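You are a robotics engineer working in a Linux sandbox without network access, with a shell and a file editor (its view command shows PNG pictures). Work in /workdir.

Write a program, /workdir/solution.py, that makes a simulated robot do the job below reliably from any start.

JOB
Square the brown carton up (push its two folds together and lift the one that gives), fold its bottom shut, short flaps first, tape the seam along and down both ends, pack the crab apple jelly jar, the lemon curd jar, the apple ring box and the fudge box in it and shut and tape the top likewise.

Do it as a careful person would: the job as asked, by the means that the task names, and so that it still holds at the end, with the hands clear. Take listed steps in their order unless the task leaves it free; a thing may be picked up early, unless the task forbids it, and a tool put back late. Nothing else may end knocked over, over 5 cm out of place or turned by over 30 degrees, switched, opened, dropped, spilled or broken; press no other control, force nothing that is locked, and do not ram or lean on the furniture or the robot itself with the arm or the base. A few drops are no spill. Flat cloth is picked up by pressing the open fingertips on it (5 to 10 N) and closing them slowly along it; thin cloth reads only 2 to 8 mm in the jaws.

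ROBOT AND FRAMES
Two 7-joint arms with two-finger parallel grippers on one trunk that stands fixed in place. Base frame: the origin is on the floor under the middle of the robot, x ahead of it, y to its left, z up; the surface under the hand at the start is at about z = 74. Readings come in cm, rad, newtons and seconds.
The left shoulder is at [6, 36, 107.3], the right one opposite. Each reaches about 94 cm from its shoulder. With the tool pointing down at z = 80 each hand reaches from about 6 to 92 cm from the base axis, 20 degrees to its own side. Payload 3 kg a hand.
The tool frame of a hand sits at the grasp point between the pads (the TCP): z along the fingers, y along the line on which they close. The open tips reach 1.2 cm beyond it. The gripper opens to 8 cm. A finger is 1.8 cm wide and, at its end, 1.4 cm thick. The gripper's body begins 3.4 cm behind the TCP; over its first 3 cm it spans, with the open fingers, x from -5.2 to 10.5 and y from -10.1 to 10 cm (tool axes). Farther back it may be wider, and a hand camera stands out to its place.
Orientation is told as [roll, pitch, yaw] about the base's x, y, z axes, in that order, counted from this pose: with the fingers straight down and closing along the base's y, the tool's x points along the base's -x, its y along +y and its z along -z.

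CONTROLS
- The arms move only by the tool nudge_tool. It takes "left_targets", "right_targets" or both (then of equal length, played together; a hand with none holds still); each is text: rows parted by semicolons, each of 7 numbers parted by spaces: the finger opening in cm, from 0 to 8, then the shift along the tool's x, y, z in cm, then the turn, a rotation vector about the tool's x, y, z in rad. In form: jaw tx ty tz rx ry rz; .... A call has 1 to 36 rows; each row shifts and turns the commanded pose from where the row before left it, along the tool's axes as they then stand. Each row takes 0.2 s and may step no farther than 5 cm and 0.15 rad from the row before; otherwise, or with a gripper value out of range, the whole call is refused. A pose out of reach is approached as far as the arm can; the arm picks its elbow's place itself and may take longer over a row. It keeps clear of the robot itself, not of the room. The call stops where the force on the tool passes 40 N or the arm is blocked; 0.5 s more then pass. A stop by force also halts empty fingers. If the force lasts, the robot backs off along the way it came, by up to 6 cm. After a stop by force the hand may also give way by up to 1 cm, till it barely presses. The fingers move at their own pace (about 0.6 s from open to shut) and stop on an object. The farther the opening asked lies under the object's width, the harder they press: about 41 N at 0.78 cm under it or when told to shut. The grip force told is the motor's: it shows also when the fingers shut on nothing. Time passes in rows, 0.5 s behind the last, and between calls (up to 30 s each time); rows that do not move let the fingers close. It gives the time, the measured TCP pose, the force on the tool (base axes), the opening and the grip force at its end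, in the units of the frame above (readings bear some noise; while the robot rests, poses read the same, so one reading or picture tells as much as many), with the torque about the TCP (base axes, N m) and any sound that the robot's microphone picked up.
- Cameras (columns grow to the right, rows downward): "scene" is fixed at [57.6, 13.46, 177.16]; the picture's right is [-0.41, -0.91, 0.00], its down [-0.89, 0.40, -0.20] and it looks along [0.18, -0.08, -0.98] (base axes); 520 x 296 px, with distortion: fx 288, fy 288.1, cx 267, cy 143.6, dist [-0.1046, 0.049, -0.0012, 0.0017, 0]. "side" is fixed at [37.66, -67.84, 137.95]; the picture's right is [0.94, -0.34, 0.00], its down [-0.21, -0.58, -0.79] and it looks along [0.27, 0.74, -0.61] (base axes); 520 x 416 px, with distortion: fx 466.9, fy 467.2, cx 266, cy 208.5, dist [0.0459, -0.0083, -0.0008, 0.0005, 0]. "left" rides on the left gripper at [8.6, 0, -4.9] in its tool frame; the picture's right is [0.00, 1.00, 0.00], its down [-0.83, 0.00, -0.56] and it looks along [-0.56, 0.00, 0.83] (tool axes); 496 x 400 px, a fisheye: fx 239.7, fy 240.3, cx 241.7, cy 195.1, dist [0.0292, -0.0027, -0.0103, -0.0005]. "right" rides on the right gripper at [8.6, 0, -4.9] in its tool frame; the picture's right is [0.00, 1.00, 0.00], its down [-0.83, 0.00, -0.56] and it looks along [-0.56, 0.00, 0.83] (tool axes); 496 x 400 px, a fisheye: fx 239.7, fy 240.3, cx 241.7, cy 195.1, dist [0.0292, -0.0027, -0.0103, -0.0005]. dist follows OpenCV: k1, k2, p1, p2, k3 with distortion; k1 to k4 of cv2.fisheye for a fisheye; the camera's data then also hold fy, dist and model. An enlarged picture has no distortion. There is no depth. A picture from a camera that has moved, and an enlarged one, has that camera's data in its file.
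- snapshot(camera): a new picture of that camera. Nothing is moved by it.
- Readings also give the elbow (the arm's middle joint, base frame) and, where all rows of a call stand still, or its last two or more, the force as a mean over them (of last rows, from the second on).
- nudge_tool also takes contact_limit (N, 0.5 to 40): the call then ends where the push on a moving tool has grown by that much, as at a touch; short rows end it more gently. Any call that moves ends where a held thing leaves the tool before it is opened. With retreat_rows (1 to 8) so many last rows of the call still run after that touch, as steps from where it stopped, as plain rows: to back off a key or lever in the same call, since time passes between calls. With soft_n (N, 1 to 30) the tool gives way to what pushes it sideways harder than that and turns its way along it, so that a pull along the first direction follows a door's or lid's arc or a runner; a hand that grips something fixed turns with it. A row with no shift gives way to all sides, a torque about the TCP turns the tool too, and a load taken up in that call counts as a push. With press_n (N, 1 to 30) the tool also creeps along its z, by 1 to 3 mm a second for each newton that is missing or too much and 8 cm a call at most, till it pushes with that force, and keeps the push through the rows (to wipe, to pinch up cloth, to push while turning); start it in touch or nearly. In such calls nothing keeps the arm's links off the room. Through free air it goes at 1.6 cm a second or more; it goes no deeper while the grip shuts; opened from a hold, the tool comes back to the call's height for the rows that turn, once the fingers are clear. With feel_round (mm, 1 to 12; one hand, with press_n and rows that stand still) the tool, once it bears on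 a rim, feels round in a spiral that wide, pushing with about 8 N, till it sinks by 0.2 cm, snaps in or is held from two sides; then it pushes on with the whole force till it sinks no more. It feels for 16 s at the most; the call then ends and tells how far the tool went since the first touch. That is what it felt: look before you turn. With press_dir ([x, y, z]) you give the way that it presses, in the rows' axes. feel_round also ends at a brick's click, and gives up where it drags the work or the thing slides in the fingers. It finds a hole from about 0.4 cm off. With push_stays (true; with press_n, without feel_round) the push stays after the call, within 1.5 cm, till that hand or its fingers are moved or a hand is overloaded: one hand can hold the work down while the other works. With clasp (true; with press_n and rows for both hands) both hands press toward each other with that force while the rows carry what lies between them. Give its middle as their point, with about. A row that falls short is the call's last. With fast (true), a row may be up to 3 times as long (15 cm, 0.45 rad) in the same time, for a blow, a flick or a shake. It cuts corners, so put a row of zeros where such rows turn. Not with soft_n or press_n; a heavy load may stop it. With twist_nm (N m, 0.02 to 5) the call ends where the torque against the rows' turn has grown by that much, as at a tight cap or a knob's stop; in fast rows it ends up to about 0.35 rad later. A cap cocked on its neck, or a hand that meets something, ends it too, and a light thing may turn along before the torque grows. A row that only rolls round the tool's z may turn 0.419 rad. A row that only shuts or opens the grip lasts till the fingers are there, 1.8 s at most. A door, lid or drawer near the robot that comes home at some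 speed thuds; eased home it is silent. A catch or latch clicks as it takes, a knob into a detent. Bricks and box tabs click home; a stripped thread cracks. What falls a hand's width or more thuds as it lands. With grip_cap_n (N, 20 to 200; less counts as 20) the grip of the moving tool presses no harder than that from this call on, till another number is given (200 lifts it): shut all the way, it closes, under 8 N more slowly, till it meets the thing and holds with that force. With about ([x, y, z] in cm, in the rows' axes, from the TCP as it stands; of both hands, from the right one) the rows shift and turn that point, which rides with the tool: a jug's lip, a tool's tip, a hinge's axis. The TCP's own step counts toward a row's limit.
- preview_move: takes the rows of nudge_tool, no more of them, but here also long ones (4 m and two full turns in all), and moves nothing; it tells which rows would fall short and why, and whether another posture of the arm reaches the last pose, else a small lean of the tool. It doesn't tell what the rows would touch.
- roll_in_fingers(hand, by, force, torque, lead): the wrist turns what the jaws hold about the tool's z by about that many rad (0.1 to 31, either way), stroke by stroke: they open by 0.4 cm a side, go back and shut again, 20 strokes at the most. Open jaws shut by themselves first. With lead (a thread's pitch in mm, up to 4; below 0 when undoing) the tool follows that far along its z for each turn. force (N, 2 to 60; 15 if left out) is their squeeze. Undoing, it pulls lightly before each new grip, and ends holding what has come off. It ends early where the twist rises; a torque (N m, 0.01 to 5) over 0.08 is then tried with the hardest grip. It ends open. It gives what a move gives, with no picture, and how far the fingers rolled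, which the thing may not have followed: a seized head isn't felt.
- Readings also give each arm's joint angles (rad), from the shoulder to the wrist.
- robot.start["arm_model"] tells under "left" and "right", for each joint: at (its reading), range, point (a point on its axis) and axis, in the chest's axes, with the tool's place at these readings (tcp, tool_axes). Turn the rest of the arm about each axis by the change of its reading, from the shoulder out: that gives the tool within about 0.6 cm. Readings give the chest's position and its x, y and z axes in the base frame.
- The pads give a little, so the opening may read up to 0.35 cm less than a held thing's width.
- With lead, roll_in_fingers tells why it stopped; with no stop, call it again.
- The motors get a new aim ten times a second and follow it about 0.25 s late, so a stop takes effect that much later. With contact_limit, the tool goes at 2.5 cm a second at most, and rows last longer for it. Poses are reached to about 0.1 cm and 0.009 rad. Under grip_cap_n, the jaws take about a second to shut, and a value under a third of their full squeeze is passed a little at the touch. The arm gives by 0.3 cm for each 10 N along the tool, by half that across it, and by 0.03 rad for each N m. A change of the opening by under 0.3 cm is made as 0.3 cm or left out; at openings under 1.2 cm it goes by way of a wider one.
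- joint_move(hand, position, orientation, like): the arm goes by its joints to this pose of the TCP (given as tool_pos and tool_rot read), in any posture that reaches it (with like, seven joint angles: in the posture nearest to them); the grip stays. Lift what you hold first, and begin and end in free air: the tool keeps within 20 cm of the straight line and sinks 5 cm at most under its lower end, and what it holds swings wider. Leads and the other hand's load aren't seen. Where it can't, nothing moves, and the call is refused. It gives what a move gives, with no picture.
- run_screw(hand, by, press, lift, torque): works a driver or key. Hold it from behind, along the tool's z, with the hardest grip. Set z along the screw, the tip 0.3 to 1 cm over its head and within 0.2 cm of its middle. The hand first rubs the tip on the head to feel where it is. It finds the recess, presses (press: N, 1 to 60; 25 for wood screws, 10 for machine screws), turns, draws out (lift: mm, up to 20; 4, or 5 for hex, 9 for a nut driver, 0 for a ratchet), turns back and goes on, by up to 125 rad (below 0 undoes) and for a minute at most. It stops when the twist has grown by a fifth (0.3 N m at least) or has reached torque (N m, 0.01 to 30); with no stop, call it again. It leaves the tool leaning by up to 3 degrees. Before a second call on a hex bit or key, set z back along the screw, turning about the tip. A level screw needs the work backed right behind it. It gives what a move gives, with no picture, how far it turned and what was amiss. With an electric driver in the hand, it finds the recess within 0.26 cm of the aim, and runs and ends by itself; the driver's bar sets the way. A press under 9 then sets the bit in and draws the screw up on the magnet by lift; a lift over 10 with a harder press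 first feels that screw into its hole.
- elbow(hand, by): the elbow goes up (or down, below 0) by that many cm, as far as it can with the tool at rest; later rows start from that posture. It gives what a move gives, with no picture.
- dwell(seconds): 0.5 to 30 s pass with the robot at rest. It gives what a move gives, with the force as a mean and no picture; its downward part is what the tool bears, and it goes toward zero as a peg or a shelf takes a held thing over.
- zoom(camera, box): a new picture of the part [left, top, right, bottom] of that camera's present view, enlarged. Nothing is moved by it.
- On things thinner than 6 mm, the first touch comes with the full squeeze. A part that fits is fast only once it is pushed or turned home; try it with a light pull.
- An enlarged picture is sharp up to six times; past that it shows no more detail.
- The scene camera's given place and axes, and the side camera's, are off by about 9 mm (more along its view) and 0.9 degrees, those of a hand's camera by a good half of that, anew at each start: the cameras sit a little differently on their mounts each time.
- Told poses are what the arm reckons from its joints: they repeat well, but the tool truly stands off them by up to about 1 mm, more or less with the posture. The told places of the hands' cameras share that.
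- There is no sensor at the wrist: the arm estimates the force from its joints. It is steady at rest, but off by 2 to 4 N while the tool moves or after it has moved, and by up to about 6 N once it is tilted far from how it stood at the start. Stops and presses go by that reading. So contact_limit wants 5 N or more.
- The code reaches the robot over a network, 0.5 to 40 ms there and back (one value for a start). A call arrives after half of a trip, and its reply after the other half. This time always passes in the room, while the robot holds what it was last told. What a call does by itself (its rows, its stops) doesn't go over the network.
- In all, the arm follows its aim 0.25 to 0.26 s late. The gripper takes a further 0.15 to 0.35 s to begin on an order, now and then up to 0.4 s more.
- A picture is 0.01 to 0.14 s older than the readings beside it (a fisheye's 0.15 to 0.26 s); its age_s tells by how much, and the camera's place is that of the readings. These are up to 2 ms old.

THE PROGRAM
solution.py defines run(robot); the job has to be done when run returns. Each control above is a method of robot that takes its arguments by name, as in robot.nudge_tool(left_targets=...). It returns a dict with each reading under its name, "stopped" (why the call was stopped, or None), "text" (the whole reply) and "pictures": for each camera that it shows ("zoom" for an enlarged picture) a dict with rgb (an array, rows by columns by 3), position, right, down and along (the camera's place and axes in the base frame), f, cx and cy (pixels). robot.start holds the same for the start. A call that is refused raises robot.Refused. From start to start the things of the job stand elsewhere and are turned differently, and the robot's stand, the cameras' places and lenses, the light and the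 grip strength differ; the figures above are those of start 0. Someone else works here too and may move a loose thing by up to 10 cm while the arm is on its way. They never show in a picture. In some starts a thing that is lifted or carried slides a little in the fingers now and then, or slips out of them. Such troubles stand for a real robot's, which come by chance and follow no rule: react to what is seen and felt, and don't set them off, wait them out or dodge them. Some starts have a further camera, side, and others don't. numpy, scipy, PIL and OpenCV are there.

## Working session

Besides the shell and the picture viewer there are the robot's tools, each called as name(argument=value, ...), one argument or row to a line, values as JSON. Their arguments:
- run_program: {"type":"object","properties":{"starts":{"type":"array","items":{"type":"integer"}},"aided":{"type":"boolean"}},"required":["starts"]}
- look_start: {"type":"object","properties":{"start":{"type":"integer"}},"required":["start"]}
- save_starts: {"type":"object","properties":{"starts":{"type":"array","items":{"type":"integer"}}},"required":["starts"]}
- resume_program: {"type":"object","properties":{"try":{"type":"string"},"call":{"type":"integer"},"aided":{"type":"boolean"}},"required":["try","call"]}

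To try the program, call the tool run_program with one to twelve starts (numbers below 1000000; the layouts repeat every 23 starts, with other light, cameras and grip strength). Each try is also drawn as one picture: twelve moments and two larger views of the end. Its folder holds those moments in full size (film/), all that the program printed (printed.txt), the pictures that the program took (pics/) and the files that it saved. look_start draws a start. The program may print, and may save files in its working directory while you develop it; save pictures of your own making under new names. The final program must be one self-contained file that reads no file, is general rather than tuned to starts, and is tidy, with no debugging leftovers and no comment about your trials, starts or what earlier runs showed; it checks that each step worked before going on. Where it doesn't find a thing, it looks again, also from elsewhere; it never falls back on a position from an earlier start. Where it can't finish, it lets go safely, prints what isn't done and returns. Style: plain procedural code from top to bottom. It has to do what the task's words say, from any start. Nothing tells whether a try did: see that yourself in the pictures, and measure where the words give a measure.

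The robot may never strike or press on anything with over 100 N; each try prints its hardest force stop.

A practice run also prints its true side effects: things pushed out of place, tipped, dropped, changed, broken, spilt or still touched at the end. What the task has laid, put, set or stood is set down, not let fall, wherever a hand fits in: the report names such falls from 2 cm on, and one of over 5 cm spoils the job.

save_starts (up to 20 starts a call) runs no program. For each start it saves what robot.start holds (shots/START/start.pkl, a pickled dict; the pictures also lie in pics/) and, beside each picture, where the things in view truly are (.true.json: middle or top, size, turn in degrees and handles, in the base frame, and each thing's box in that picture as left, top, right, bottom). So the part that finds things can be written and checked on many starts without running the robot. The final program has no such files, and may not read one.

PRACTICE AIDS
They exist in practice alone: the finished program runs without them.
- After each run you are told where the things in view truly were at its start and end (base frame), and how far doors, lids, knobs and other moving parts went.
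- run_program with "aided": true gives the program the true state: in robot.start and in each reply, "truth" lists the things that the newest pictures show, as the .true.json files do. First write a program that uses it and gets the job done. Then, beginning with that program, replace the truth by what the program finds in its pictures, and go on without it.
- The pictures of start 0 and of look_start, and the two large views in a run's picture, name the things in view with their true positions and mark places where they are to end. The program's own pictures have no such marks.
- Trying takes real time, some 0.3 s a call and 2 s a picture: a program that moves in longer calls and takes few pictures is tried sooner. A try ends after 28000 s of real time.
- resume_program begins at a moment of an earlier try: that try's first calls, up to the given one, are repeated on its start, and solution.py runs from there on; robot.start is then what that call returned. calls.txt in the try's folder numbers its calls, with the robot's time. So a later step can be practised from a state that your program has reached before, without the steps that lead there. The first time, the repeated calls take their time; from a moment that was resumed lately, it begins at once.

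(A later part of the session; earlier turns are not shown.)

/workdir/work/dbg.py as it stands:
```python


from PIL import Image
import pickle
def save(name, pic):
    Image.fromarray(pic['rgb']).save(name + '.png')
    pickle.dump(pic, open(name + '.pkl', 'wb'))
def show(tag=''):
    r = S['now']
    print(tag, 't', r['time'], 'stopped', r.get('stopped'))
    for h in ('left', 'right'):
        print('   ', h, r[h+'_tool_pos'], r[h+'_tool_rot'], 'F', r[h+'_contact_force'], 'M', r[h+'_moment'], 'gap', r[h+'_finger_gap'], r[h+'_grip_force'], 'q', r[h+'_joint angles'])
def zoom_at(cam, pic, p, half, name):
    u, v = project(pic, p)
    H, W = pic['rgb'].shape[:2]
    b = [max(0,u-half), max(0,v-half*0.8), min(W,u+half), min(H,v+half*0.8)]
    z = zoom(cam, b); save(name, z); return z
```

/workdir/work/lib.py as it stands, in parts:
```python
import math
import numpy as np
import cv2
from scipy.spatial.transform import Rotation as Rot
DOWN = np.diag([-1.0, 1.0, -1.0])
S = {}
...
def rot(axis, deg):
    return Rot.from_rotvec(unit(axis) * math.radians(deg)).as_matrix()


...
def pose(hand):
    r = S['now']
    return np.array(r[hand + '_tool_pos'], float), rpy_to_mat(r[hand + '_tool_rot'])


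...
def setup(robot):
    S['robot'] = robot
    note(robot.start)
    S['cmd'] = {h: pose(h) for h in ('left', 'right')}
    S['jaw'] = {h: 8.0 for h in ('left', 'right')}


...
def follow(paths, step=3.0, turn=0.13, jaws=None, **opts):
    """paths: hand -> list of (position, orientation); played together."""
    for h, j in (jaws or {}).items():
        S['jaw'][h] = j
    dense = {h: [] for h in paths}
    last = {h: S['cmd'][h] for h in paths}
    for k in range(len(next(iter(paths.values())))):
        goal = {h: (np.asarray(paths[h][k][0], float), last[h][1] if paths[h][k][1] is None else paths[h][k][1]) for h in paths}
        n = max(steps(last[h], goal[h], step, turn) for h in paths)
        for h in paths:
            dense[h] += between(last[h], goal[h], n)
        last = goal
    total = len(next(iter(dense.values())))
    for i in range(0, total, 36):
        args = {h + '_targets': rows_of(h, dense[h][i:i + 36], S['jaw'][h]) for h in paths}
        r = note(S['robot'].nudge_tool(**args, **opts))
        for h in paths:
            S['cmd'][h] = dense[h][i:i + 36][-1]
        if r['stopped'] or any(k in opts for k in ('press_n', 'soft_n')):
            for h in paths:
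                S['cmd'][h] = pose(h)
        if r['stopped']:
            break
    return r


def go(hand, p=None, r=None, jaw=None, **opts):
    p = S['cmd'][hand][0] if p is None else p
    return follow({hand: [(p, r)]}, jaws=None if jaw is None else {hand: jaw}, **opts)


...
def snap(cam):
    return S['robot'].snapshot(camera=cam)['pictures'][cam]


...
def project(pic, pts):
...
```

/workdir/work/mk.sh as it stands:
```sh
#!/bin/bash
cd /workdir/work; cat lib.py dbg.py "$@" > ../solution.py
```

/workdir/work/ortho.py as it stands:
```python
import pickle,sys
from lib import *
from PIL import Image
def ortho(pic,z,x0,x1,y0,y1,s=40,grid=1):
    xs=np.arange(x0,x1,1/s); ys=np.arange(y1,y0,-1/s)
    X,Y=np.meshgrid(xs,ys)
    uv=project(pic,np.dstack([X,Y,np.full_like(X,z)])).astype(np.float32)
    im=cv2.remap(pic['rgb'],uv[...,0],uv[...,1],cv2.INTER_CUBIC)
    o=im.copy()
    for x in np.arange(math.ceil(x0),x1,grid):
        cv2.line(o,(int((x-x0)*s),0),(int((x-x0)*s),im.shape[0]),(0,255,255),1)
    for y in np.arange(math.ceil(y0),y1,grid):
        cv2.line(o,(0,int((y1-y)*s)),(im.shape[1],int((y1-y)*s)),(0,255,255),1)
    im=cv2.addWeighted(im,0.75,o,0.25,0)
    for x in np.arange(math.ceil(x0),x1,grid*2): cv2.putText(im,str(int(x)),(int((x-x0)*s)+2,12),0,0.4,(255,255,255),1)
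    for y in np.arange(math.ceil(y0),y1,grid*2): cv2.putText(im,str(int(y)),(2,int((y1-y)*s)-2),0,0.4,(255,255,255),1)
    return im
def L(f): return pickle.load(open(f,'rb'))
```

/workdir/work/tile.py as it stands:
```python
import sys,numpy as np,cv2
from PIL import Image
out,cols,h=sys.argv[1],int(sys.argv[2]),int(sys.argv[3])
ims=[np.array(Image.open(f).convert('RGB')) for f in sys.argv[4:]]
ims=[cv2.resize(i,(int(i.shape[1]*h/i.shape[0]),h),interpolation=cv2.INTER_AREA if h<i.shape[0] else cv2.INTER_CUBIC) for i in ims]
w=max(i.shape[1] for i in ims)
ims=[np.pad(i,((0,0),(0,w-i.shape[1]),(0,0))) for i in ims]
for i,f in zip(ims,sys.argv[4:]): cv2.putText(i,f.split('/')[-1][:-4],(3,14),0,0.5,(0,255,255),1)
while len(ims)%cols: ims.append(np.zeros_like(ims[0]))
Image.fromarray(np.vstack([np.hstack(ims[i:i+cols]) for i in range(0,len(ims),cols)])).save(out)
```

run_program(
  starts=[0],
)

```text
start 0: the program ran to its end; ended at 22 s after 18 calls; force stops 0; side effects: none; picture: runs/005_start0/film.png
truly, at the start (base frame, cm): crab apple jelly jar middle [55.9, 22.4, 77.1], turned -130.0 degrees; brown carton inside top [68.8, 12.5, 81.8], turned -90.0 degrees; lemon curd jar middle [70.3, -16.9, 77.1], turned 107.0 degrees; apple ring box middle [77.2, 29.0, 77.0], turned 180.0 degrees; fudge box middle [67.6, -27.2, 76.0], turned -27.0 degrees; brown carton right bottom flap middle [64.8, -5.5, 74.4], turned to -0.0 degrees (shut 90.0, open 0.0); brown carton back bottom flap middle [64.4, -2.5, 75.1], turned to 0.0 degrees (shut 90.0, open 0.0); brown carton left bottom flap middle [64.8, 15.5, 74.8], turned to 0.0 degrees (shut 90.0, open 0.0); brown carton front bottom flap middle [64.4, 12.5, 74.2], turned to 0.0 degrees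 (shut 90.0, open 0.0); brown carton back wall middle [73.0, -2.5, 75.1], turned to 178.0 degrees (shut 90.0, open 0.0); brown carton left wall middle [73.0, 15.5, 74.8], turned to 2.0 degrees (shut 90.0, open 0.0); brown carton right top flap middle [81.2, -5.5, 74.4], turned to -0.0 degrees (shut 90.0, open 0.0); brown carton back top flap middle [81.6, -2.5, 75.1], turned to 0.0 degrees (shut 90.0, open 0.0); red tape gun middle [72.9, 43.8, 76.9], turned 0.0 degrees; brown carton left top flap middle [81.2, 15.5, 74.8], turned to 0.0 degrees (shut 90.0, open 0.0); brown carton front top flap middle [81.6, 12.5, 74.2], turned to 0.0 degrees (shut 90.0, open 0.0)
truly, at the end (base frame, cm): crab apple jelly jar middle [55.9, 22.4, 77.1], turned -130.0 degrees; brown carton inside top [68.8, 12.5, 81.8], turned -90.0 degrees; lemon curd jar middle [70.3, -16.9, 77.1], turned 107.0 degrees; apple ring box middle [77.2, 29.0, 77.0], turned 180.0 degrees; fudge box middle [67.6, -27.2, 76.0], turned -27.0 degrees; brown carton back bottom flap middle [64.4, -2.5, 75.1], turned to 0.0 degrees (shut 90.0, open 0.0); brown carton front bottom flap middle [64.4, 12.5, 74.2], turned to 0.0 degrees (shut 90.0, open 0.0); brown carton left bottom flap middle [64.8, 15.5, 74.8], turned to 0.0 degrees (shut 90.0, open 0.0); brown carton right bottom flap middle [64.8, -5.5, 74.4], turned to -0.0 degrees (shut 90.0, open 0.0); brown carton back wall middle [73.0, -2.5, 75.1], turned to 178.0 degrees (shut 90.0, open 0.0); brown carton left wall middle [73.0, 15.5, 74.8], turned to 2.0 degrees (shut 90.0, open 0.0); brown carton back top flap middle [81.6, -2.5, 75.1], turned to 0.0 degrees (shut 90.0, open 0.0); brown carton left top flap middle [81.2, 15.5, 74.8], turned to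 0.0 degrees (shut 90.0, open 0.0); brown carton front top flap middle [81.6, 12.5, 74.2], turned to 0.0 degrees (shut 90.0, open 0.0); brown carton right top flap middle [81.2, -5.5, 74.4], turned to -0.0 degrees (shut 90.0, open 0.0); red tape gun middle [72.9, 43.8, 76.9], turned 0.0 degrees
truly, parts that move: brown carton right bottom flap turns from 90 (shut) to 0 (open) degrees: -0 at the start, -0 to -0 on the way, -0 at the end; brown carton back bottom flap turns from 90 (shut) to 0 (open) degrees: 0 at the start, 0 to 0 on the way, 0 at the end; brown carton left bottom flap turns from 90 (shut) to 0 (open) degrees: 0 at the start, 0 to 0 on the way, 0 at the end; brown carton front bottom flap turns from 90 (shut) to 0 (open) degrees: 0 at the start, 0 to 0 on the way, 0 at the end; brown carton back wall turns from 90 (shut) to 0 (open) degrees: 178 at the start, 178 to 178 on the way, 178 at the end; brown carton left wall turns from 90 (shut) to 0 (open) degrees: 2 at the start, 2 to 2 on the way, 2 at the end; brown carton right top flap turns from 90 (shut) to 0 (open) degrees: -0 at the start, -0 to -0 on the way, -0 at the end; brown carton back top flap turns from 90 (shut) to 0 (open) degrees: 0 at the start, 0 to 0 on the way, 0 at the end
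solution.py:170: UserWarning: Gimbal lock detected. Setting third angle to zero since it is not possible to uniquely determine all angles.
  r = jump('right', c, R)
 t 5.7 stopped None
    left [45.02, 45.06, 109.98] [0.0, 0.0, -0.002] F [0.0, -1.2, 0.3] M [0.0, -0.1, 0.08] gap 8.0 0.0 q [-0.047, -0.482, -0.162, 2.475, -0.082, 1.145, -0.159]
    right [62.0, 4.98, 112.01] [-1.051, 1.571, -2.918] F [-0.2, -1.0, -0.4] M [0.13, 0.2, -0.03] gap 8.0 0.1 q [0.159, 0.232, 0.34, 2.025, 2.086, 0.942, 0.696]
 t 9.4 stopped None
    left [45.0, 45.06, 109.99] [0.0, 0.0, -0.002] F [-0.2, -0.7, 0.6] M [0.15, 0.02, -0.08] gap 8.0 0.0 q [-0.047, -0.482, -0.162, 2.475, -0.082, 1.145, -0.159]
    right [61.98, 4.98, 112.04] [1.569, -0.005, -0.293] F [0.0, -2.0, -0.9] M [0.21, 0.3, -0.03] gap 8.0 0.2 q [0.485, 0.218, -0.01, 2.032, 2.115, 1.0, -0.846]
 t 13.2 stopped None
    left [45.01, 45.05, 109.98] [0.0, 0.0, -0.002] F [-0.2, -0.7, 0.5] M [0.1, -0.02, -0.09] gap 8.0 0.1 q [-0.047, -0.482, -0.162, 2.475, -0.082, 1.145, -0.159]
    right [61.98, 4.98, 112.04] [2.836, -1.571, -1.555] F [-0.8, -1.4, -1.1] M [0.42, 0.32, -0.2] gap 8.0 0.0 q [0.531, 0.22, -0.061, 2.033, 2.121, 1.016, -2.409]
 t 20.7 stopped None
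    left [45.01, 45.05, 109.98] [0.0, 0.0, -0.002] F [-0.6, 0.0, 0.3] M [0.02, 0.02, -0.15] gap 8.0 0.0 q [-0.047, -0.482, -0.162, 2.475, -0.082, 1.145, -0.159]
    right [61.99, 4.98, 111.99] [-1.571, 0.0, 2.85] F [0.0, -1.5, 0.2] M [0.24, 0.31, 0.15] gap 0.0 31.9 q [-0.689, 1.464, 1.573, 2.149, -0.22, -0.185, -2.826]
{'stopped': None, 'text': 'right hand would fall short: row 2 (row 2: the arm is stretched; short by 60.1 cm and 0.0 rad; no clear posture reaches the last pose from here)', 'right hand would fall short': 'row 2 (row 2: the arm is stretched; short by 60.1 cm and 0.0 rad; no clear posture reaches the last pose from here)', 'pictures': {}}
```

```bash
cd /workdir/work; python3 - <<'E'
from ortho import *
def planeview(pic,o,a,b,a0,a1,b0,b1,s=20):
    A,B=np.meshgrid(np.arange(a0,a1,1/s),np.arange(b0,b1,1/s))
    P=o+A[...,None]*a+B[...,None]*b
    uv=project(pic,P).astype(np.float32)
    im=cv2.remap(pic['rgb'],uv[...,0],uv[...,1],cv2.INTER_CUBIC)
    q=im.copy()
    for x in range(a0,a1,2): cv2.line(q,(int((x-a0)*s),0),(int((x-a0)*s),9999),(0,255,255),1)
    for y in range(b0,b1,2): cv2.line(q,(0,int((y-b0)*s)),(9999,int((y-b0)*s)),(0,255,255),1)
    im=cv2.addWeighted(im,.75,q,.25,0)
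    for x in range(a0,a1,2): cv2.putText(im,str(x),(int((x-a0)*s)+2,12),0,.4,(255,0,0),1)
    for y in range(b0,b1,2): cv2.putText(im,str(y),(2,int((y-b0)*s)-2),0,.4,(255,0,0),1)
    return im
ims=[]
for i in range(4):
    p,R=L(f'../runs/005_start0/hp{i}.pkl'); pic=L(f'../runs/005_start0/h{i}.pkl')
    ims.append(planeview(pic,p,R[:,2],R[:,1] if i%2==0 else R[:,0],-28,4,-12,14))
Image.fromarray(np.vstack([np.hstack(ims[:2]),np.hstack(ims[2:])])).save('t.png')
E
```

```text
(no output)
```

View /workdir/work/t.png

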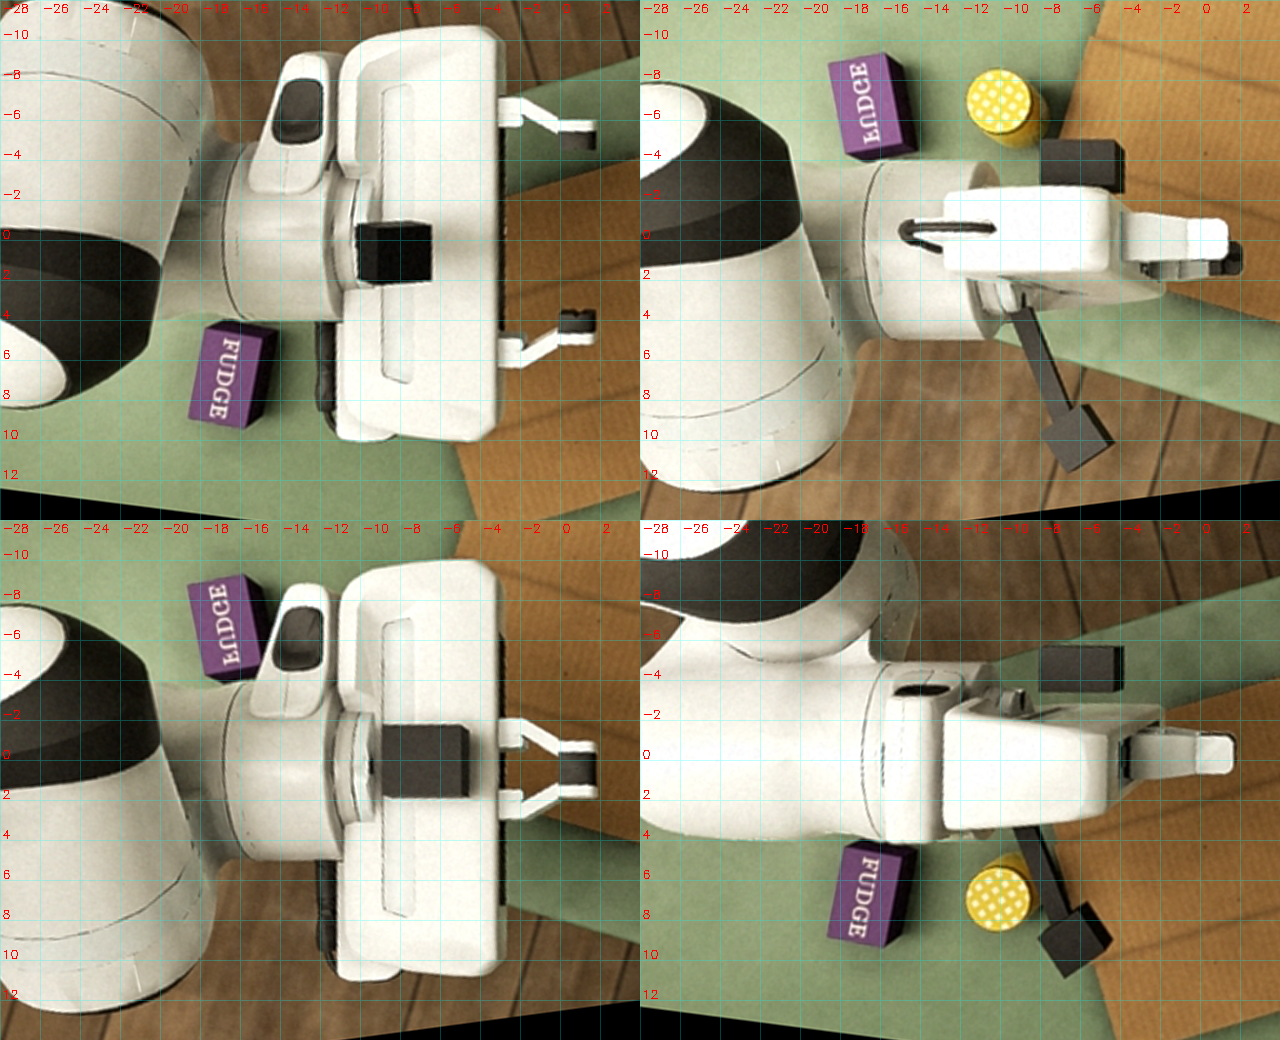

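```bash
cd /workdir; python3 - <<'E'
s=open('work/lib.py').read()
s=s.replace("""        if r['stopped'] or any(k in opts for k in ('press_n', 'soft_n')):
            for h in paths:
                S['cmd'][h] = pose(h)
""","""        for h in paths:
            if r['stopped'] or any(k in opts for k in ('press_n', 'soft_n')) or np.linalg.norm(pose(h)[0] - S['cmd'][h][0]) > 1.5:
                S['cmd'][h] = pose(h)
        if 'short' in r['text']:
            print('SHORT', [l for l in r['text'].split('\\n') if 'short' in l])
""")
s=s.replace("import math\n","import math\nimport warnings\n").replace("S = {}\n","S = {}\nwarnings.filterwarnings('ignore', message='Gimbal lock')\n")
open('work/lib.py','w').write(s)
E
cat >> work/dbg.py <<'E'
def truth(cam='side', name=None):
    r = S['robot'].snapshot(camera=cam)
    if name: save(name, r['pictures'][cam])
    return {t['name'].replace('brown carton ', ''): t for t in r.get('truth', [])}
def angles(tag='', cam='side', name=None):
    T = truth(cam, name)
    r = S['now']
    short = lambda n: ''.join(w[0] if w not in ('back','bottom') else w[:2] for w in n.split())
    print(tag, 't', r['time'], r.get('stopped') or '', ' '.join('%s=%.0f' % (short(n), T[n]['now']) for n in sorted(T) if 'now' in T[n]),
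          {k: T['brown carton'][k] for k in ('centre', 'yaw', 'tilt')} if 'brown carton' in T else '')
    print('      L', r['left_tool_pos'], r['left_contact_force'], r['left_finger_gap'], ' R', r['right_tool_pos'], r['right_contact_force'], r['right_finger_gap'])
    return T
E
cat > work/e2.py <<'E'


def run(robot):
    setup(robot)
    RL, RR = rot([0,0,1], -90) @ DOWN, rot([0,0,1], 90) @ DOWN
    follow({'left': [([73, 19.9, 88], RL), ([73, 19.9, 76.5], RL)], 'right': [([73, -19.9, 88], RR), ([73, -19.9, 76.5], RR)]}, jaws={'left': 4, 'right': 4})
    follow({'left': [([73, 19.9, 75.35], RL)], 'right': [([73, -19.9, 75.35], RR)]}, step=0.5)
    angles('down')
    for y in (19.3, 19.0, 18.8):
        follow({'left': [([73, y, 75.35], RL)], 'right': [([73, -y, 75.35], RR)]}, step=0.2)
        angles('push %.1f' % y)
    for th in (10, 20, 30, 40, 50):
        path = [([73, -3 - 15 * math.cos(math.radians(t)) - 0.8, 74.9 + 15 * math.sin(math.radians(t))], RR) for t in np.linspace(th - 8, th, 5)]
        follow({'right': path})
        angles('arc %d' % th, name='a%d' % th)
    go('right', S['cmd']['right'][0] + [0, -3, 0], step=0.5)
    angles('back 3')
    go('right', S['cmd']['right'][0] + [0, -6, 6], step=1)
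    angles('free', name='free')
    robot.dwell(seconds=10)
    angles('free 10 s')
E
work/mk.sh e2.py
```

```text
(no output)
```

run_program(
  starts=[19],
  aided=true,
)

```text
start 19: the program ran to its end; ended at 31 s after 25 calls; force stops 0; side effects: none; picture: runs/006_start19/film.png
truly, at the start (base frame, cm): brown carton middle [73.0, 7.5, 74.2], turned -90.0 degrees; crab apple jelly jar middle [56.5, 19.7, 77.1], turned 68.0 degrees; brown carton inside top [68.8, 7.5, 81.8], turned -90.0 degrees; lemon curd jar middle [60.6, -26.9, 77.1], turned -67.0 degrees; apple ring box middle [79.4, 26.6, 77.0], turned -119.0 degrees; fudge box middle [72.1, -30.3, 76.0], turned -144.0 degrees; brown carton left bottom flap middle [64.8, 10.5, 74.8], turned to 0.0 degrees (shut 90.0, open 0.0); brown carton back bottom flap middle [64.4, -7.5, 75.1], turned to 0.0 degrees (shut 90.0, open 0.0); red tape gun middle [72.9, 38.8, 76.9], turned 0.0 degrees; brown carton front bottom flap middle [64.4, 7.5, 74.2], turned to 0.0 degrees (shut 90.0, open 0.0); brown carton left wall middle [73.0, 10.5, 74.8], turned to 2.0 degrees (shut 90.0, open 0.0); brown carton back wall middle [73.0, -7.5, 75.1], turned to 178.0 degrees (shut 90.0, open 0.0); brown carton left top flap middle [81.2, 10.5, 74.8], turned to 0.0 degrees (shut 90.0, open 0.0); brown carton back top flap middle [81.6, -7.5, 75.1], turned to 0.0 degrees (shut 90.0, open 0.0); brown carton front top flap middle [81.6, 7.5, 74.2], turned to 0.0 degrees (shut 90.0, open 0.0)
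truly, at the end (base frame, cm): brown carton middle [73.0, 7.2, 74.2], turned -90.0 degrees; crab apple jelly jar middle [56.5, 19.7, 77.1], turned 68.0 degrees; brown carton inside top [68.8, 7.2, 81.8], turned -90.0 degrees; lemon curd jar middle [60.6, -26.9, 77.1], turned -67.0 degrees; apple ring box middle [79.4, 26.6, 77.0], turned -119.0 degrees; fudge box middle [72.1, -30.3, 76.0], turned -144.0 degrees; brown carton left wall middle [73.0, 10.2, 74.8], turned to 2.0 degrees (shut 90.0, open 0.0); brown carton left bottom flap middle [64.8, 10.2, 74.8], turned to 0.2 degrees (shut 90.0, open 0.0); brown carton left top flap middle [81.3, 10.2, 74.8], turned to 0.2 degrees (shut 90.0, open 0.0); brown carton front bottom flap middle [64.4, 7.2, 74.2], turned to 0.0 degrees (shut 90.0, open 0.0); brown carton front top flap middle [81.7, 7.2, 74.2], turned to 0.0 degrees (shut 90.0, open 0.0); red tape gun middle [72.9, 38.8, 76.9], turned 0.0 degrees; brown carton right wall middle [73.0, -10.8, 74.4], turned to 2.0 degrees (shut 90.0, open 0.0); brown carton back wall middle [73.0, -7.8, 75.1], turned to 178.0 degrees (shut 90.0, open 0.0); brown carton right bottom flap middle [64.7, -10.8, 74.4], turned to -0.0 degrees (shut 90.0, open 0.0); brown carton right top flap middle [81.2, -10.8, 74.4], turned to -0.0 degrees (shut 90.0, open 0.0)
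truly, parts that move: brown carton left bottom flap turns from 90 (shut) to 0 (open) degrees: 0 at the start, 0 to 0.2 on the way, 0.2 at the end; brown carton back bottom flap turns from 90 (shut) to 0 (open) degrees: 0 at the start, 0 to 0.4 on the way, 0.4 at the end; brown carton front bottom flap turns from 90 (shut) to 0 (open) degrees: 0 at the start, 0 to 0 on the way, 0 at the end; brown carton left wall turns from 90 (shut) to 0 (open) degrees: 2 at the start, 2 to 2 on the way, 2 at the end; brown carton back wall turns from 90 (shut) to 0 (open) degrees: 178 at the start, 178 to 178 on the way, 178 at the end; brown carton left top flap turns from 90 (shut) to 0 (open) degrees: 0 at the start, 0 to 0.2 on the way, 0.2 at the end; brown carton back top flap turns from 90 (shut) to 0 (open) degrees: 0 at the start, 0 to 0.4 on the way, 0.4 at the end; brown carton front top flap turns from 90 (shut) to 0 (open) degrees: 0 at the start, 0 to 0 on the way, 0 at the end
 1.3] 3.99
push 19.3 t 6.2  babof=0 batf=0 baw=178 fbof=0 ftf=0 lbof=0 ltf=0 lw=2 {'centre': [73.0, 7.5, 74.2], 'yaw': -90.0, 'tilt': 0}
      L [72.97, 19.29, 75.39] [1.9, 0.8, -0.6] 3.99  R [73.01, -19.34, 75.28] [-1.8, -1.2, 0.6] 3.99
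push 19.0 t 7.1  babof=0 batf=0 baw=178 fbof=0 ftf=0 lbof=0 ltf=0 lw=2 {'centre': [73.0, 7.5, 74.2], 'yaw': -90.0, 'tilt': 0}
      L [72.98, 19.05, 75.4] [0.3, 2.1, -0.9] 3.99  R [73.04, -19.02, 75.3] [-2.2, -0.4, 0.2] 3.99
push 18.8 t 7.8  babof=0 batf=0 baw=178 fbof=0 ftf=0 lbof=0 ltf=0 lw=2 {'centre': [73.1, 7.5, 74.2], 'yaw': -90.0, 'tilt': 0}
      L [73.01, 18.87, 75.4] [-0.4, 2.3, -0.1] 3.99  R [73.02, -18.85, 75.28] [-2.0, -3.2, 0.7] 3.99
arc 10 t 9.4  babof=0 batf=0 baw=178 fbof=0 ftf=0 lbof=0 ltf=0 lw=2 {'centre': [73.0, 7.6, 74.8], 'yaw': -90.0, 'tilt': 3}
      L [72.98, 18.97, 75.35] [-0.4, 4.2, 0.3] 3.99  R [73.05, -18.66, 77.46] [-0.7, -6.4, -1.0] 3.99
arc 20 t 11.0  babof=0 batf=0 baw=178 fbof=-0 ftf=0 lbof=0 ltf=0 lw=2 {'centre': [73.0, 7.9, 75.5], 'yaw': -90.0, 'tilt': 7}
      L [73.0, 19.17, 75.35] [-0.4, 7.3, 0.4] 3.99  R [73.05, -18.23, 79.98] [0.1, -9.5, -0.2] 3.99
arc 30 t 12.7  babof=0 batf=0 baw=178 fbof=-0 ftf=0 lbof=0 ltf=0 lw=2 {'centre': [73.1, 8.2, 76.2], 'yaw': -90.0, 'tilt': 11}
      L [73.08, 19.46, 75.38] [0.8, 13.3, 0.2] 3.99  R [73.17, -17.52, 82.4] [0.9, -14.0, 1.0] 3.99
arc 40 t 14.3  babof=0 batf=0 baw=178 fbof=-0 ftf=0 lbof=0 ltf=0 lw=2 {'centre': [73.2, 8.8, 76.9], 'yaw': -90.0, 'tilt': 15}
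      L [73.12, 19.86, 75.36] [1.7, 19.3, 0.2] 3.99  R [73.28, -16.54, 84.79] [-2.5, -23.1, 4.6] 3.99
arc 50 t 16.0  babof=0 batf=0 baw=178 fbof=-0 ftf=0 lbof=0 ltf=0 lw=2 {'centre': [73.3, 9.5, 77.7], 'yaw': -90.0, 'tilt': 20}
      L [73.17, 20.37, 75.36] [0.2, 28.1, 0.3] 3.99  R [73.45, -15.12, 86.93] [-0.7, -35.1, 11.7] 3.99
back 3 t 17.8  babof=0 batf=0 baw=178 fbof=-0 ftf=0 lbof=0 ltf=0 lw=2 {'centre': [73.1, 8.2, 77.6], 'yaw': -90.0, 'tilt': 19}
      L [73.02, 19.13, 75.35] [0.0, 6.2, 0.0] 3.99  R [73.12, -16.62, 86.43] [-0.3, -7.2, 1.5] 3.99
free t 20.1  babof=0 batf=0 baw=178 fbof=0 ftf=0 lbof=0 ltf=0 lw=2 {'centre': [73.0, 7.2, 74.2], 'yaw': -90.0, 'tilt': 0}
      L [73.0, 18.84, 75.37] [1.1, 0.5, -0.5] 3.99  R [72.96, -22.44, 92.36] [-0.6, -0.2, -1.2] 3.99
free 10 s t 20.1  babof=0 batf=0 baw=178 fbof=0 ftf=0 lbof=0 ltf=0 lw=2 {'centre': [73.0, 7.2, 74.2], 'yaw': -90.0, 'tilt': 0}
      L [73.0, 18.84, 75.37] [1.1, 0.5, -0.5] 3.99  R [72.96, -22.44, 92.36] [-0.6, -0.2, -1.2] 3.99
```

```bash
cd /workdir; cat > work/e2.py <<'E'


def run(robot):
    setup(robot)
    # close look along the tube's axis
    R = rot([0,1,0], -25) @ DOWN
    go('right', [58, -14, 90], R, jaw=8)
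    go('right', [58, -14, 79.5], R)
    p = snap('right'); zoom_at('right', p, [61, -17.5, 74.7], 45, 'f1'); zoom_at('right', p, [73, -18, 74.7], 45, 'f2'); zoom_at('right', p, [61, -1, 74.7], 45, 'f3')
    go('right', [58, -14, 92], DOWN)
    RL, RR = rot([0,0,1], -90) @ DOWN, rot([0,0,1], 90) @ DOWN
    zr = 76.15
    follow({'left': [([73, 19.9, 88], RL), ([73, 19.9, 76.5], RL)], 'right': [([73, -19.9, 88], RR), ([73, -19.9, 77], RR)]}, jaws={'left': 4, 'right': 4})
    follow({'left': [([73, 19.9, 75.5], RL)], 'right': [([73, -19.9, zr], RR)]}, step=0.5)
    p = snap('right'); zoom_at('right', p, [73, -18, 74.7], 70, 'f4')
    p = snap('left'); zoom_at('left', p, [73, 18, 74.7], 70, 'f5')
    for y in (19.0, 18.7, 18.4, 18.1, 17.8, 17.5, 17.2):
        follow({'left': [([73, y, 75.5], RL)], 'right': [([73, -y, zr], RR)]}, step=0.2)
        T = angles('push %.1f' % y)
    p = snap('side'); zoom_at('side', p, [70, -10, 75], 80, 'f6')
E
work/mk.sh e2.py
```

```text
(no output)
```

run_program(
  starts=[19],
  aided=true,
)

```text
start 19: the program ran to its end; ended at 18 s after 29 calls; force stops 0; side effects: preserves carton is still touched; preserves carton back is still touched; preserves carton left is still touched; picture: runs/007_start19/film.png
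truly, at the start (base frame, cm): brown carton middle [73.0, 7.5, 74.2], turned -90.0 degrees; crab apple jelly jar middle [56.5, 19.7, 77.1], turned 68.0 degrees; brown carton inside top [68.8, 7.5, 81.8], turned -90.0 degrees; lemon curd jar middle [60.6, -26.9, 77.1], turned -67.0 degrees; apple ring box middle [79.4, 26.6, 77.0], turned -119.0 degrees; fudge box middle [72.1, -30.3, 76.0], turned -144.0 degrees; brown carton left bottom flap middle [64.8, 10.5, 74.8], turned to 0.0 degrees (shut 90.0, open 0.0); brown carton back bottom flap middle [64.4, -7.5, 75.1], turned to 0.0 degrees (shut 90.0, open 0.0); red tape gun middle [72.9, 38.8, 76.9], turned 0.0 degrees; brown carton front bottom flap middle [64.4, 7.5, 74.2], turned to 0.0 degrees (shut 90.0, open 0.0); brown carton left wall middle [73.0, 10.5, 74.8], turned to 2.0 degrees (shut 90.0, open 0.0); brown carton back wall middle [73.0, -7.5, 75.1], turned to 178.0 degrees (shut 90.0, open 0.0); brown carton left top flap middle [81.2, 10.5, 74.8], turned to 0.0 degrees (shut 90.0, open 0.0); brown carton back top flap middle [81.6, -7.5, 75.1], turned to 0.0 degrees (shut 90.0, open 0.0); brown carton front top flap middle [81.6, 7.5, 74.2], turned to 0.0 degrees (shut 90.0, open 0.0)
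truly, at the end (base frame, cm): brown carton middle [73.2, 7.5, 74.2], turned -90.0 degrees; crab apple jelly jar middle [56.5, 19.7, 77.1], turned 68.0 degrees; brown carton inside top [69.0, 7.5, 81.8], turned -90.0 degrees; lemon curd jar middle [60.6, -26.9, 77.1], turned -67.0 degrees; apple ring box middle [79.4, 26.6, 77.0], turned -119.0 degrees; fudge box middle [72.1, -30.3, 76.0], turned -144.0 degrees; brown carton left wall middle [73.2, 10.5, 74.8], turned to 2.0 degrees (shut 90.0, open 0.0); brown carton right wall middle [73.2, -10.5, 74.4], turned to 2.0 degrees (shut 90.0, open 0.0); brown carton back wall middle [73.2, -7.5, 75.1], turned to 178.0 degrees (shut 90.0, open 0.0); brown carton left bottom flap middle [65.0, 10.5, 74.8], turned to 0.0 degrees (shut 90.0, open 0.0); brown carton left top flap middle [81.4, 10.5, 74.8], turned to 0.0 degrees (shut 90.0, open 0.0); brown carton right top flap middle [81.5, -10.5, 74.4], turned to -0.0 degrees (shut 90.0, open 0.0); brown carton right bottom flap middle [65.0, -10.5, 74.4], turned to -0.0 degrees (shut 90.0, open 0.0); brown carton back top flap middle [81.9, -7.5, 75.1], turned to 0.0 degrees (shut 90.0, open 0.0); brown carton back bottom flap middle [64.6, -7.5, 75.1], turned to 0.0 degrees (shut 90.0, open 0.0); brown carton front bottom flap middle [64.6, 7.5, 74.2], turned to 0.0 degrees (shut 90.0, open 0.0)
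truly, parts that move: brown carton left bottom flap turns from 90 (shut) to 0 (open) degrees: 0 at the start, 0 to 0 on the way, 0 at the end; brown carton back bottom flap turns from 90 (shut) to 0 (open) degrees: 0 at the start, 0 to 0 on the way, 0 at the end; brown carton front bottom flap turns from 90 (shut) to 0 (open) degrees: 0 at the start, 0 to 0 on the way, 0 at the end; brown carton left wall turns from 90 (shut) to 0 (open) degrees: 2 at the start, 2 to 2 on the way, 2 at the end; brown carton back wall turns from 90 (shut) to 0 (open) degrees: 178 at the start, 178 to 178 on the way, 178 at the end; brown carton left top flap turns from 90 (shut) to 0 (open) degrees: 0 at the start, 0 to 0 on the way, 0 at the end; brown carton back top flap turns from 90 (shut) to 0 (open) degrees: 0 at the start, 0 to 0 on the way, 0 at the end; brown carton front top flap turns from 90 (shut) to 0 (open) degrees: 0 at the start, 0 to 0 on the way, 0 at the end
push 19.0 t 12.1  babof=0 batf=0 baw=178 fbof=0 lbof=0 ltf=0 lw=2 rbof=-0 rtf=-0 rw=2 {'centre': [73.0, 7.5, 74.2], 'yaw': -90.0, 'tilt': 0}
      L [72.93, 19.01, 75.54] [0.4, 0.7, 0.0] 3.99  R [73.03, -18.97, 76.15] [-0.6, -2.7, -1.7] 3.99
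push 18.7 t 13.0  babof=0 batf=0 baw=178 fbof=0 lbof=0 ltf=0 lw=2 rbof=-0 rtf=-0 rw=2 {'centre': [73.0, 7.5, 74.2], 'yaw': -90.0, 'tilt': 0}
      L [72.98, 18.89, 75.52] [0.7, 2.4, 0.9] 3.99  R [73.05, -18.83, 76.16] [0.0, -5.0, -1.6] 3.99
push 18.4 t 13.9  babof=0 batf=0 baw=178 fbof=0 lbof=0 ltf=0 lw=2 rbof=-0 rtf=-0 rw=2 {'centre': [73.0, 7.5, 74.2], 'yaw': -90.0, 'tilt': 0}
      L [73.02, 18.86, 75.53] [-0.7, 7.7, 1.8] 4.02  R [73.05, -18.83, 76.16] [0.0, -9.7, -1.6] 3.99
push 18.1 t 14.8  babof=0 batf=0 baw=178 fbof=0 lbof=0 ltf=0 lw=2 rbof=-0 rtf=-0 rw=2 {'centre': [73.1, 7.5, 74.2], 'yaw': -90.0, 'tilt': 0}
      L [73.03, 18.86, 75.53] [-0.9, 13.9, 2.3] 4.02  R [73.14, -18.82, 76.13] [-0.3, -15.8, -0.3] 3.99
push 17.8 t 15.8  babof=0 batf=0 baw=178 fbof=0 lbof=0 ltf=0 lw=2 rbof=-0 rtf=-0 rw=2 {'centre': [73.1, 7.5, 74.2], 'yaw': -90.0, 'tilt': 0}
      L [73.09, 18.87, 75.56] [0.7, 18.1, 1.4] 4.02  R [73.18, -18.8, 76.13] [-0.4, -20.9, 0.8] 3.99
push 17.5 t 16.7  babof=0 batf=0 baw=178 fbof=0 lbof=0 ltf=0 lw=2 rbof=-0 rtf=-0 rw=2 {'centre': [73.2, 7.5, 74.2], 'yaw': -90.0, 'tilt': 0}
      L [73.15, 18.84, 75.53] [-0.1, 23.1, 1.9] 4.02  R [73.16, -18.8, 76.14] [-0.5, -25.7, 2.5] 3.99
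push 17.2 t 17.6  babof=0 batf=0 baw=178 fbof=0 lbof=0 ltf=0 lw=2 rbof=-0 rtf=-0 rw=2 {'centre': [73.2, 7.5, 74.2], 'yaw': -90.0, 'tilt': 0}
      L [73.14, 18.82, 75.54] [-1.0, 27.8, 2.3] 4.02  R [73.24, -18.79, 76.15] [-1.5, -30.6, 1.9] 3.99
```

```bash
cd /workdir/runs/007_start19; python3 ../../work/tile.py /workdir/work/t.png 3 420 f1.png f2.png f3.png f4.png f5.png f6.png
```

```text
(no output)
```

View /workdir/work/t.png

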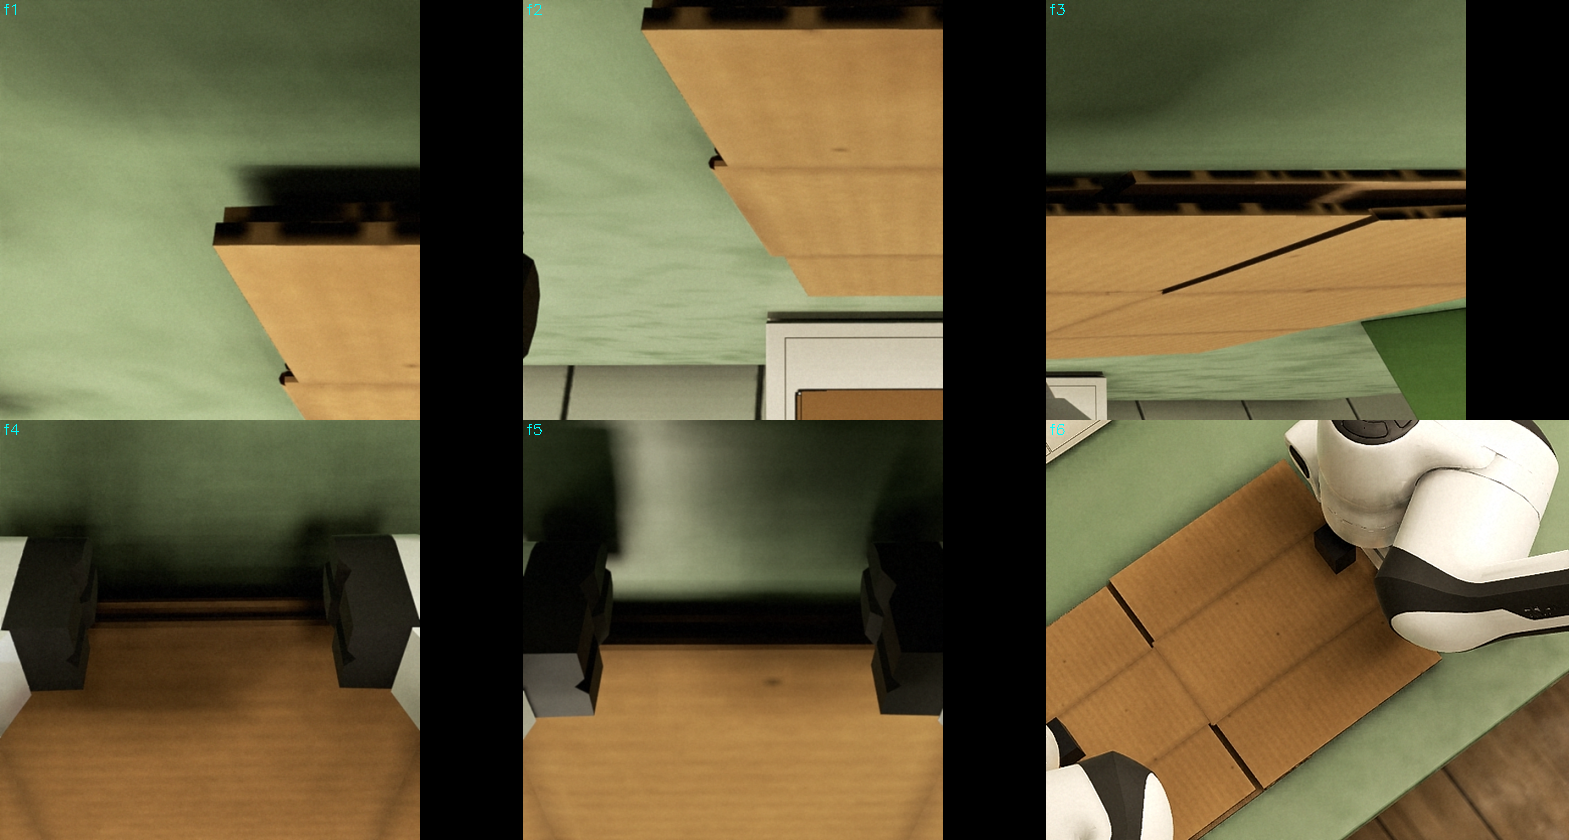

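```bash
cd /workdir; cat > work/e2.py <<'E'


def run(robot):
    setup(robot)
    RL0, RR0 = rot([0,0,1], -90) @ DOWN, rot([0,0,1], 90) @ DOWN
    for lean_l, lean_r, zl, zr, pre in ((0, 0, 75.5, 76.15, 0.8), (0, 0, 75.65, 76.15, 1.5), (20, 20, 75.45, 75.45, 1.0)):
        RL, RR = rot([1,0,0], lean_l) @ RL0, rot([1,0,0], -lean_r) @ RR0
        T = truth()
        c = T['brown carton']['centre']
        x, yl, yr = c[0], c[1] + 10.5, c[1] - 25.5
        follow({'left': [([x, yl + 2.2, 82], RL), ([x, yl + 2.2, 77], RL)], 'right': [([x, yr - 2.2, 82], RR), ([x, yr - 2.2, 77], RR)]}, jaws={'left': 4, 'right': 4})
        follow({'left': [([x, yl + 2.2, zl], RL)], 'right': [([x, yr - 2.2, zr], RR)]}, step=0.5)
        follow({'left': [([x, yl + 0.85 - pre, zl], RL)], 'right': [([x, yr - 0.85 + pre, zr], RR)]}, step=0.2)
        angles('pushed %s' % ((lean_l, lean_r, zl, zr, pre),))
        p0 = S['cmd']['right'][0].copy()
        for th in (3, 6, 12, 20):
            go('right', p0 + [0, 15 * (1 - math.cos(math.radians(th))), 15 * math.sin(math.radians(th))], step=0.3)
            T = angles('arc %d' % th)
        go('right', p0, step=0.5)
        angles('down')
        follow({'left': [([x, yl + 2.2, zl], RL), ([x, yl + 2.2, 82], RL)], 'right': [([x, yr - 2.2, zr], RR), ([x, yr - 2.2, 82], RR)]}, step=1)
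E
work/mk.sh e2.py
```

```text
(no output)
```

run_program(
  starts=[19],
  aided=true,
)

```text
start 19: the program ran to its end; ended at 53 s after 48 calls; force stops 0; side effects: none; picture: runs/008_start19/film.png
truly, at the start (base frame, cm): brown carton middle [73.0, 7.5, 74.2], turned -90.0 degrees; crab apple jelly jar middle [56.5, 19.7, 77.1], turned 68.0 degrees; brown carton inside top [68.8, 7.5, 81.8], turned -90.0 degrees; lemon curd jar middle [60.6, -26.9, 77.1], turned -67.0 degrees; apple ring box middle [79.4, 26.6, 77.0], turned -119.0 degrees; fudge box middle [72.1, -30.3, 76.0], turned -144.0 degrees; brown carton left bottom flap middle [64.8, 10.5, 74.8], turned to 0.0 degrees (shut 90.0, open 0.0); brown carton back bottom flap middle [64.4, -7.5, 75.1], turned to 0.0 degrees (shut 90.0, open 0.0); red tape gun middle [72.9, 38.8, 76.9], turned 0.0 degrees; brown carton front bottom flap middle [64.4, 7.5, 74.2], turned to 0.0 degrees (shut 90.0, open 0.0); brown carton left wall middle [73.0, 10.5, 74.8], turned to 2.0 degrees (shut 90.0, open 0.0); brown carton back wall middle [73.0, -7.5, 75.1], turned to 178.0 degrees (shut 90.0, open 0.0); brown carton left top flap middle [81.2, 10.5, 74.8], turned to 0.0 degrees (shut 90.0, open 0.0); brown carton back top flap middle [81.6, -7.5, 75.1], turned to 0.0 degrees (shut 90.0, open 0.0); brown carton front top flap middle [81.6, 7.5, 74.2], turned to 0.0 degrees (shut 90.0, open 0.0)
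truly, at the end (base frame, cm): brown carton middle [73.0, 7.0, 74.2], turned -90.0 degrees; crab apple jelly jar middle [56.5, 19.7, 77.1], turned 68.0 degrees; brown carton inside top [68.8, 7.0, 81.8], turned -90.0 degrees; lemon curd jar middle [60.6, -26.9, 77.1], turned -67.0 degrees; apple ring box middle [79.4, 26.6, 77.0], turned -119.0 degrees; fudge box middle [72.1, -30.3, 76.0], turned -144.0 degrees; brown carton left wall middle [73.0, 10.0, 74.9], turned to 2.4 degrees (shut 90.0, open 0.0); brown carton right wall middle [72.9, -11.0, 74.5], turned to 2.4 degrees (shut 90.0, open 0.0); brown carton left bottom flap middle [64.8, 10.0, 74.9], turned to 0.0 degrees (shut 90.0, open 0.0); brown carton left top flap middle [81.2, 10.0, 74.9], turned to 0.0 degrees (shut 90.0, open 0.0); brown carton back wall middle [72.9, -8.0, 75.2], turned to 177.7 degrees (shut 90.0, open 0.0); brown carton right top flap middle [81.2, -11.0, 74.5], turned to -0.0 degrees (shut 90.0, open 0.0); brown carton right bottom flap middle [64.7, -11.0, 74.5], turned to -0.0 degrees (shut 90.0, open 0.0); brown carton back top flap middle [81.6, -8.0, 75.2], turned to 0.0 degrees (shut 90.0, open 0.0); brown carton back bottom flap middle [64.3, -8.0, 75.2], turned to 0.0 degrees (shut 90.0, open 0.0); brown carton front bottom flap middle [64.4, 7.0, 74.2], turned to 0.0 degrees (shut 90.0, open 0.0)
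truly, parts that move: brown carton left bottom flap turns from 90 (shut) to 0 (open) degrees: 0 at the start, 0 to 0 on the way, 0 at the end; brown carton back bottom flap turns from 90 (shut) to 0 (open) degrees: 0 at the start, 0 to 0 on the way, 0 at the end; brown carton front bottom flap turns from 90 (shut) to 0 (open) degrees: 0 at the start, 0 to 0 on the way, 0 at the end; brown carton left wall turns from 90 (shut) to 0 (open) degrees: 2 at the start, 2 to 23.5 on the way, 2.4 at the end; brown carton back wall turns from 90 (shut) to 0 (open) degrees: 178 at the start, 156.5 to 178 on the way, 177.7 at the end; brown carton left top flap turns from 90 (shut) to 0 (open) degrees: 0 at the start, 0 to 0 on the way, 0 at the end; brown carton back top flap turns from 90 (shut) to 0 (open) degrees: 0 at the start, 0 to 0 on the way, 0 at the end; brown carton front top flap turns from 90 (shut) to 0 (open) degrees: 0 at the start, 0 to 0 on the way, 0 at the end
bof=0 batf=0 baw=175 fbof=0 ftf=0 lbof=0 ltf=0 lw=5 {'centre': [73.2, 7.6, 74.2], 'yaw': -90.0, 'tilt': 0}
      L [73.19, 18.86, 75.68] [1.5, 27.2, 0.3] 3.99  R [73.21, -18.7, 76.89] [0.8, -26.9, 1.4] 4.02
arc 6 t 26.7  babof=0 batf=0 baw=172 fbof=0 ftf=0 lbof=0 ltf=0 lw=8 {'centre': [73.2, 7.6, 74.2], 'yaw': -90.0, 'tilt': 0}
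      L [73.18, 18.86, 75.68] [0.8, 27.2, 0.0] 3.99  R [73.22, -18.62, 77.7] [-0.9, -26.1, 2.9] 4.02
arc 12 t 28.4  babof=0 batf=0 baw=165 fbof=0 ftf=0 lbof=0 ltf=0 lw=15 {'centre': [73.2, 7.5, 74.2], 'yaw': -90.0, 'tilt': 0}
      L [73.18, 18.84, 75.68] [1.5, 26.8, 0.0] 3.99  R [73.26, -18.33, 79.44] [0.7, -25.8, 4.0] 4.02
arc 20 t 30.3  babof=0 batf=0 baw=156 fbof=0 ftf=0 lbof=0 ltf=0 lw=24 rbof=-0 {'centre': [73.2, 7.5, 74.2], 'yaw': -90.0, 'tilt': 0}
      L [73.17, 18.82, 75.67] [1.2, 26.8, 0.0] 3.99  R [73.29, -17.64, 81.63] [0.0, -24.1, 6.4] 4.02
down t 33.1  babof=0 batf=0 baw=178 fbof=0 ftf=0 lbof=0 ltf=0 lw=2 {'centre': [73.2, 7.6, 74.2], 'yaw': -90.0, 'tilt': 0}
      L [73.18, 18.86, 75.67] [0.1, 28.1, 0.7] 3.99  R [73.26, -18.71, 76.15] [-1.6, -28.5, 2.6] 4.02
pushed (20, 20, 75.45, 75.45, 1.0) t 41.4  babof=0 batf=0 baw=178 fbof=0 ftf=0 lbof=0 ltf=0 lw=2 {'centre': [73.0, 6.9, 74.2], 'yaw': -90.0, 'tilt': 0}
      L [73.06, 17.97, 75.53] [0.2, 13.7, 4.7] 3.99  R [72.95, -19.4, 75.48] [-3.4, -18.9, 1.5] 4.02
arc 3 t 42.5  babof=0 batf=0 baw=175 fbof=0 ftf=0 lbof=0 ltf=0 lw=5 {'centre': [73.0, 6.9, 74.2], 'yaw': -90.0, 'tilt': 0}
      L [73.07, 17.99, 75.52] [0.0, 13.8, 4.5] 3.99  R [73.01, -19.33, 76.22] [-3.7, -18.3, 0.8] 4.02
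arc 6 t 43.7  babof=0 batf=0 baw=172 fbof=0 ftf=0 lbof=0 ltf=0 lw=8 {'centre': [73.0, 6.9, 74.2], 'yaw': -90.0, 'tilt': 0}
      L [73.07, 18.01, 75.5] [0.2, 13.9, 4.2] 3.99  R [73.01, -19.21, 77.04] [-1.6, -16.3, 1.2] 4.02
arc 12 t 45.4  babof=0 batf=0 baw=165 fbof=0 ftf=0 lbof=0 ltf=0 lw=15 {'centre': [73.0, 6.9, 74.2], 'yaw': -90.0, 'tilt': 0}
      L [73.06, 18.04, 75.5] [0.3, 14.1, 4.2] 3.99  R [73.06, -18.89, 78.75] [-2.3, -15.5, 1.8] 4.02
arc 20 t 47.3  babof=0 batf=0 baw=157 fbof=0 ftf=0 lbof=0 ltf=0 lw=23 rbof=-0 {'centre': [73.0, 6.9, 74.2], 'yaw': -90.0, 'tilt': 0}
      L [73.05, 18.05, 75.5] [0.1, 14.3, 4.4] 3.99  R [73.06, -18.2, 80.79] [-2.3, -14.9, 3.9] 4.02
down t 50.0  babof=0 batf=0 baw=178 fbof=0 ftf=0 lbof=0 ltf=0 lw=2 {'centre': [73.0, 7.0, 74.2], 'yaw': -90.0, 'tilt': 0}
      L [73.06, 18.03, 75.52] [0.2, 13.8, 5.1] 3.99  R [72.95, -19.31, 75.47] [-1.0, -18.2, 2.3] 4.02
```

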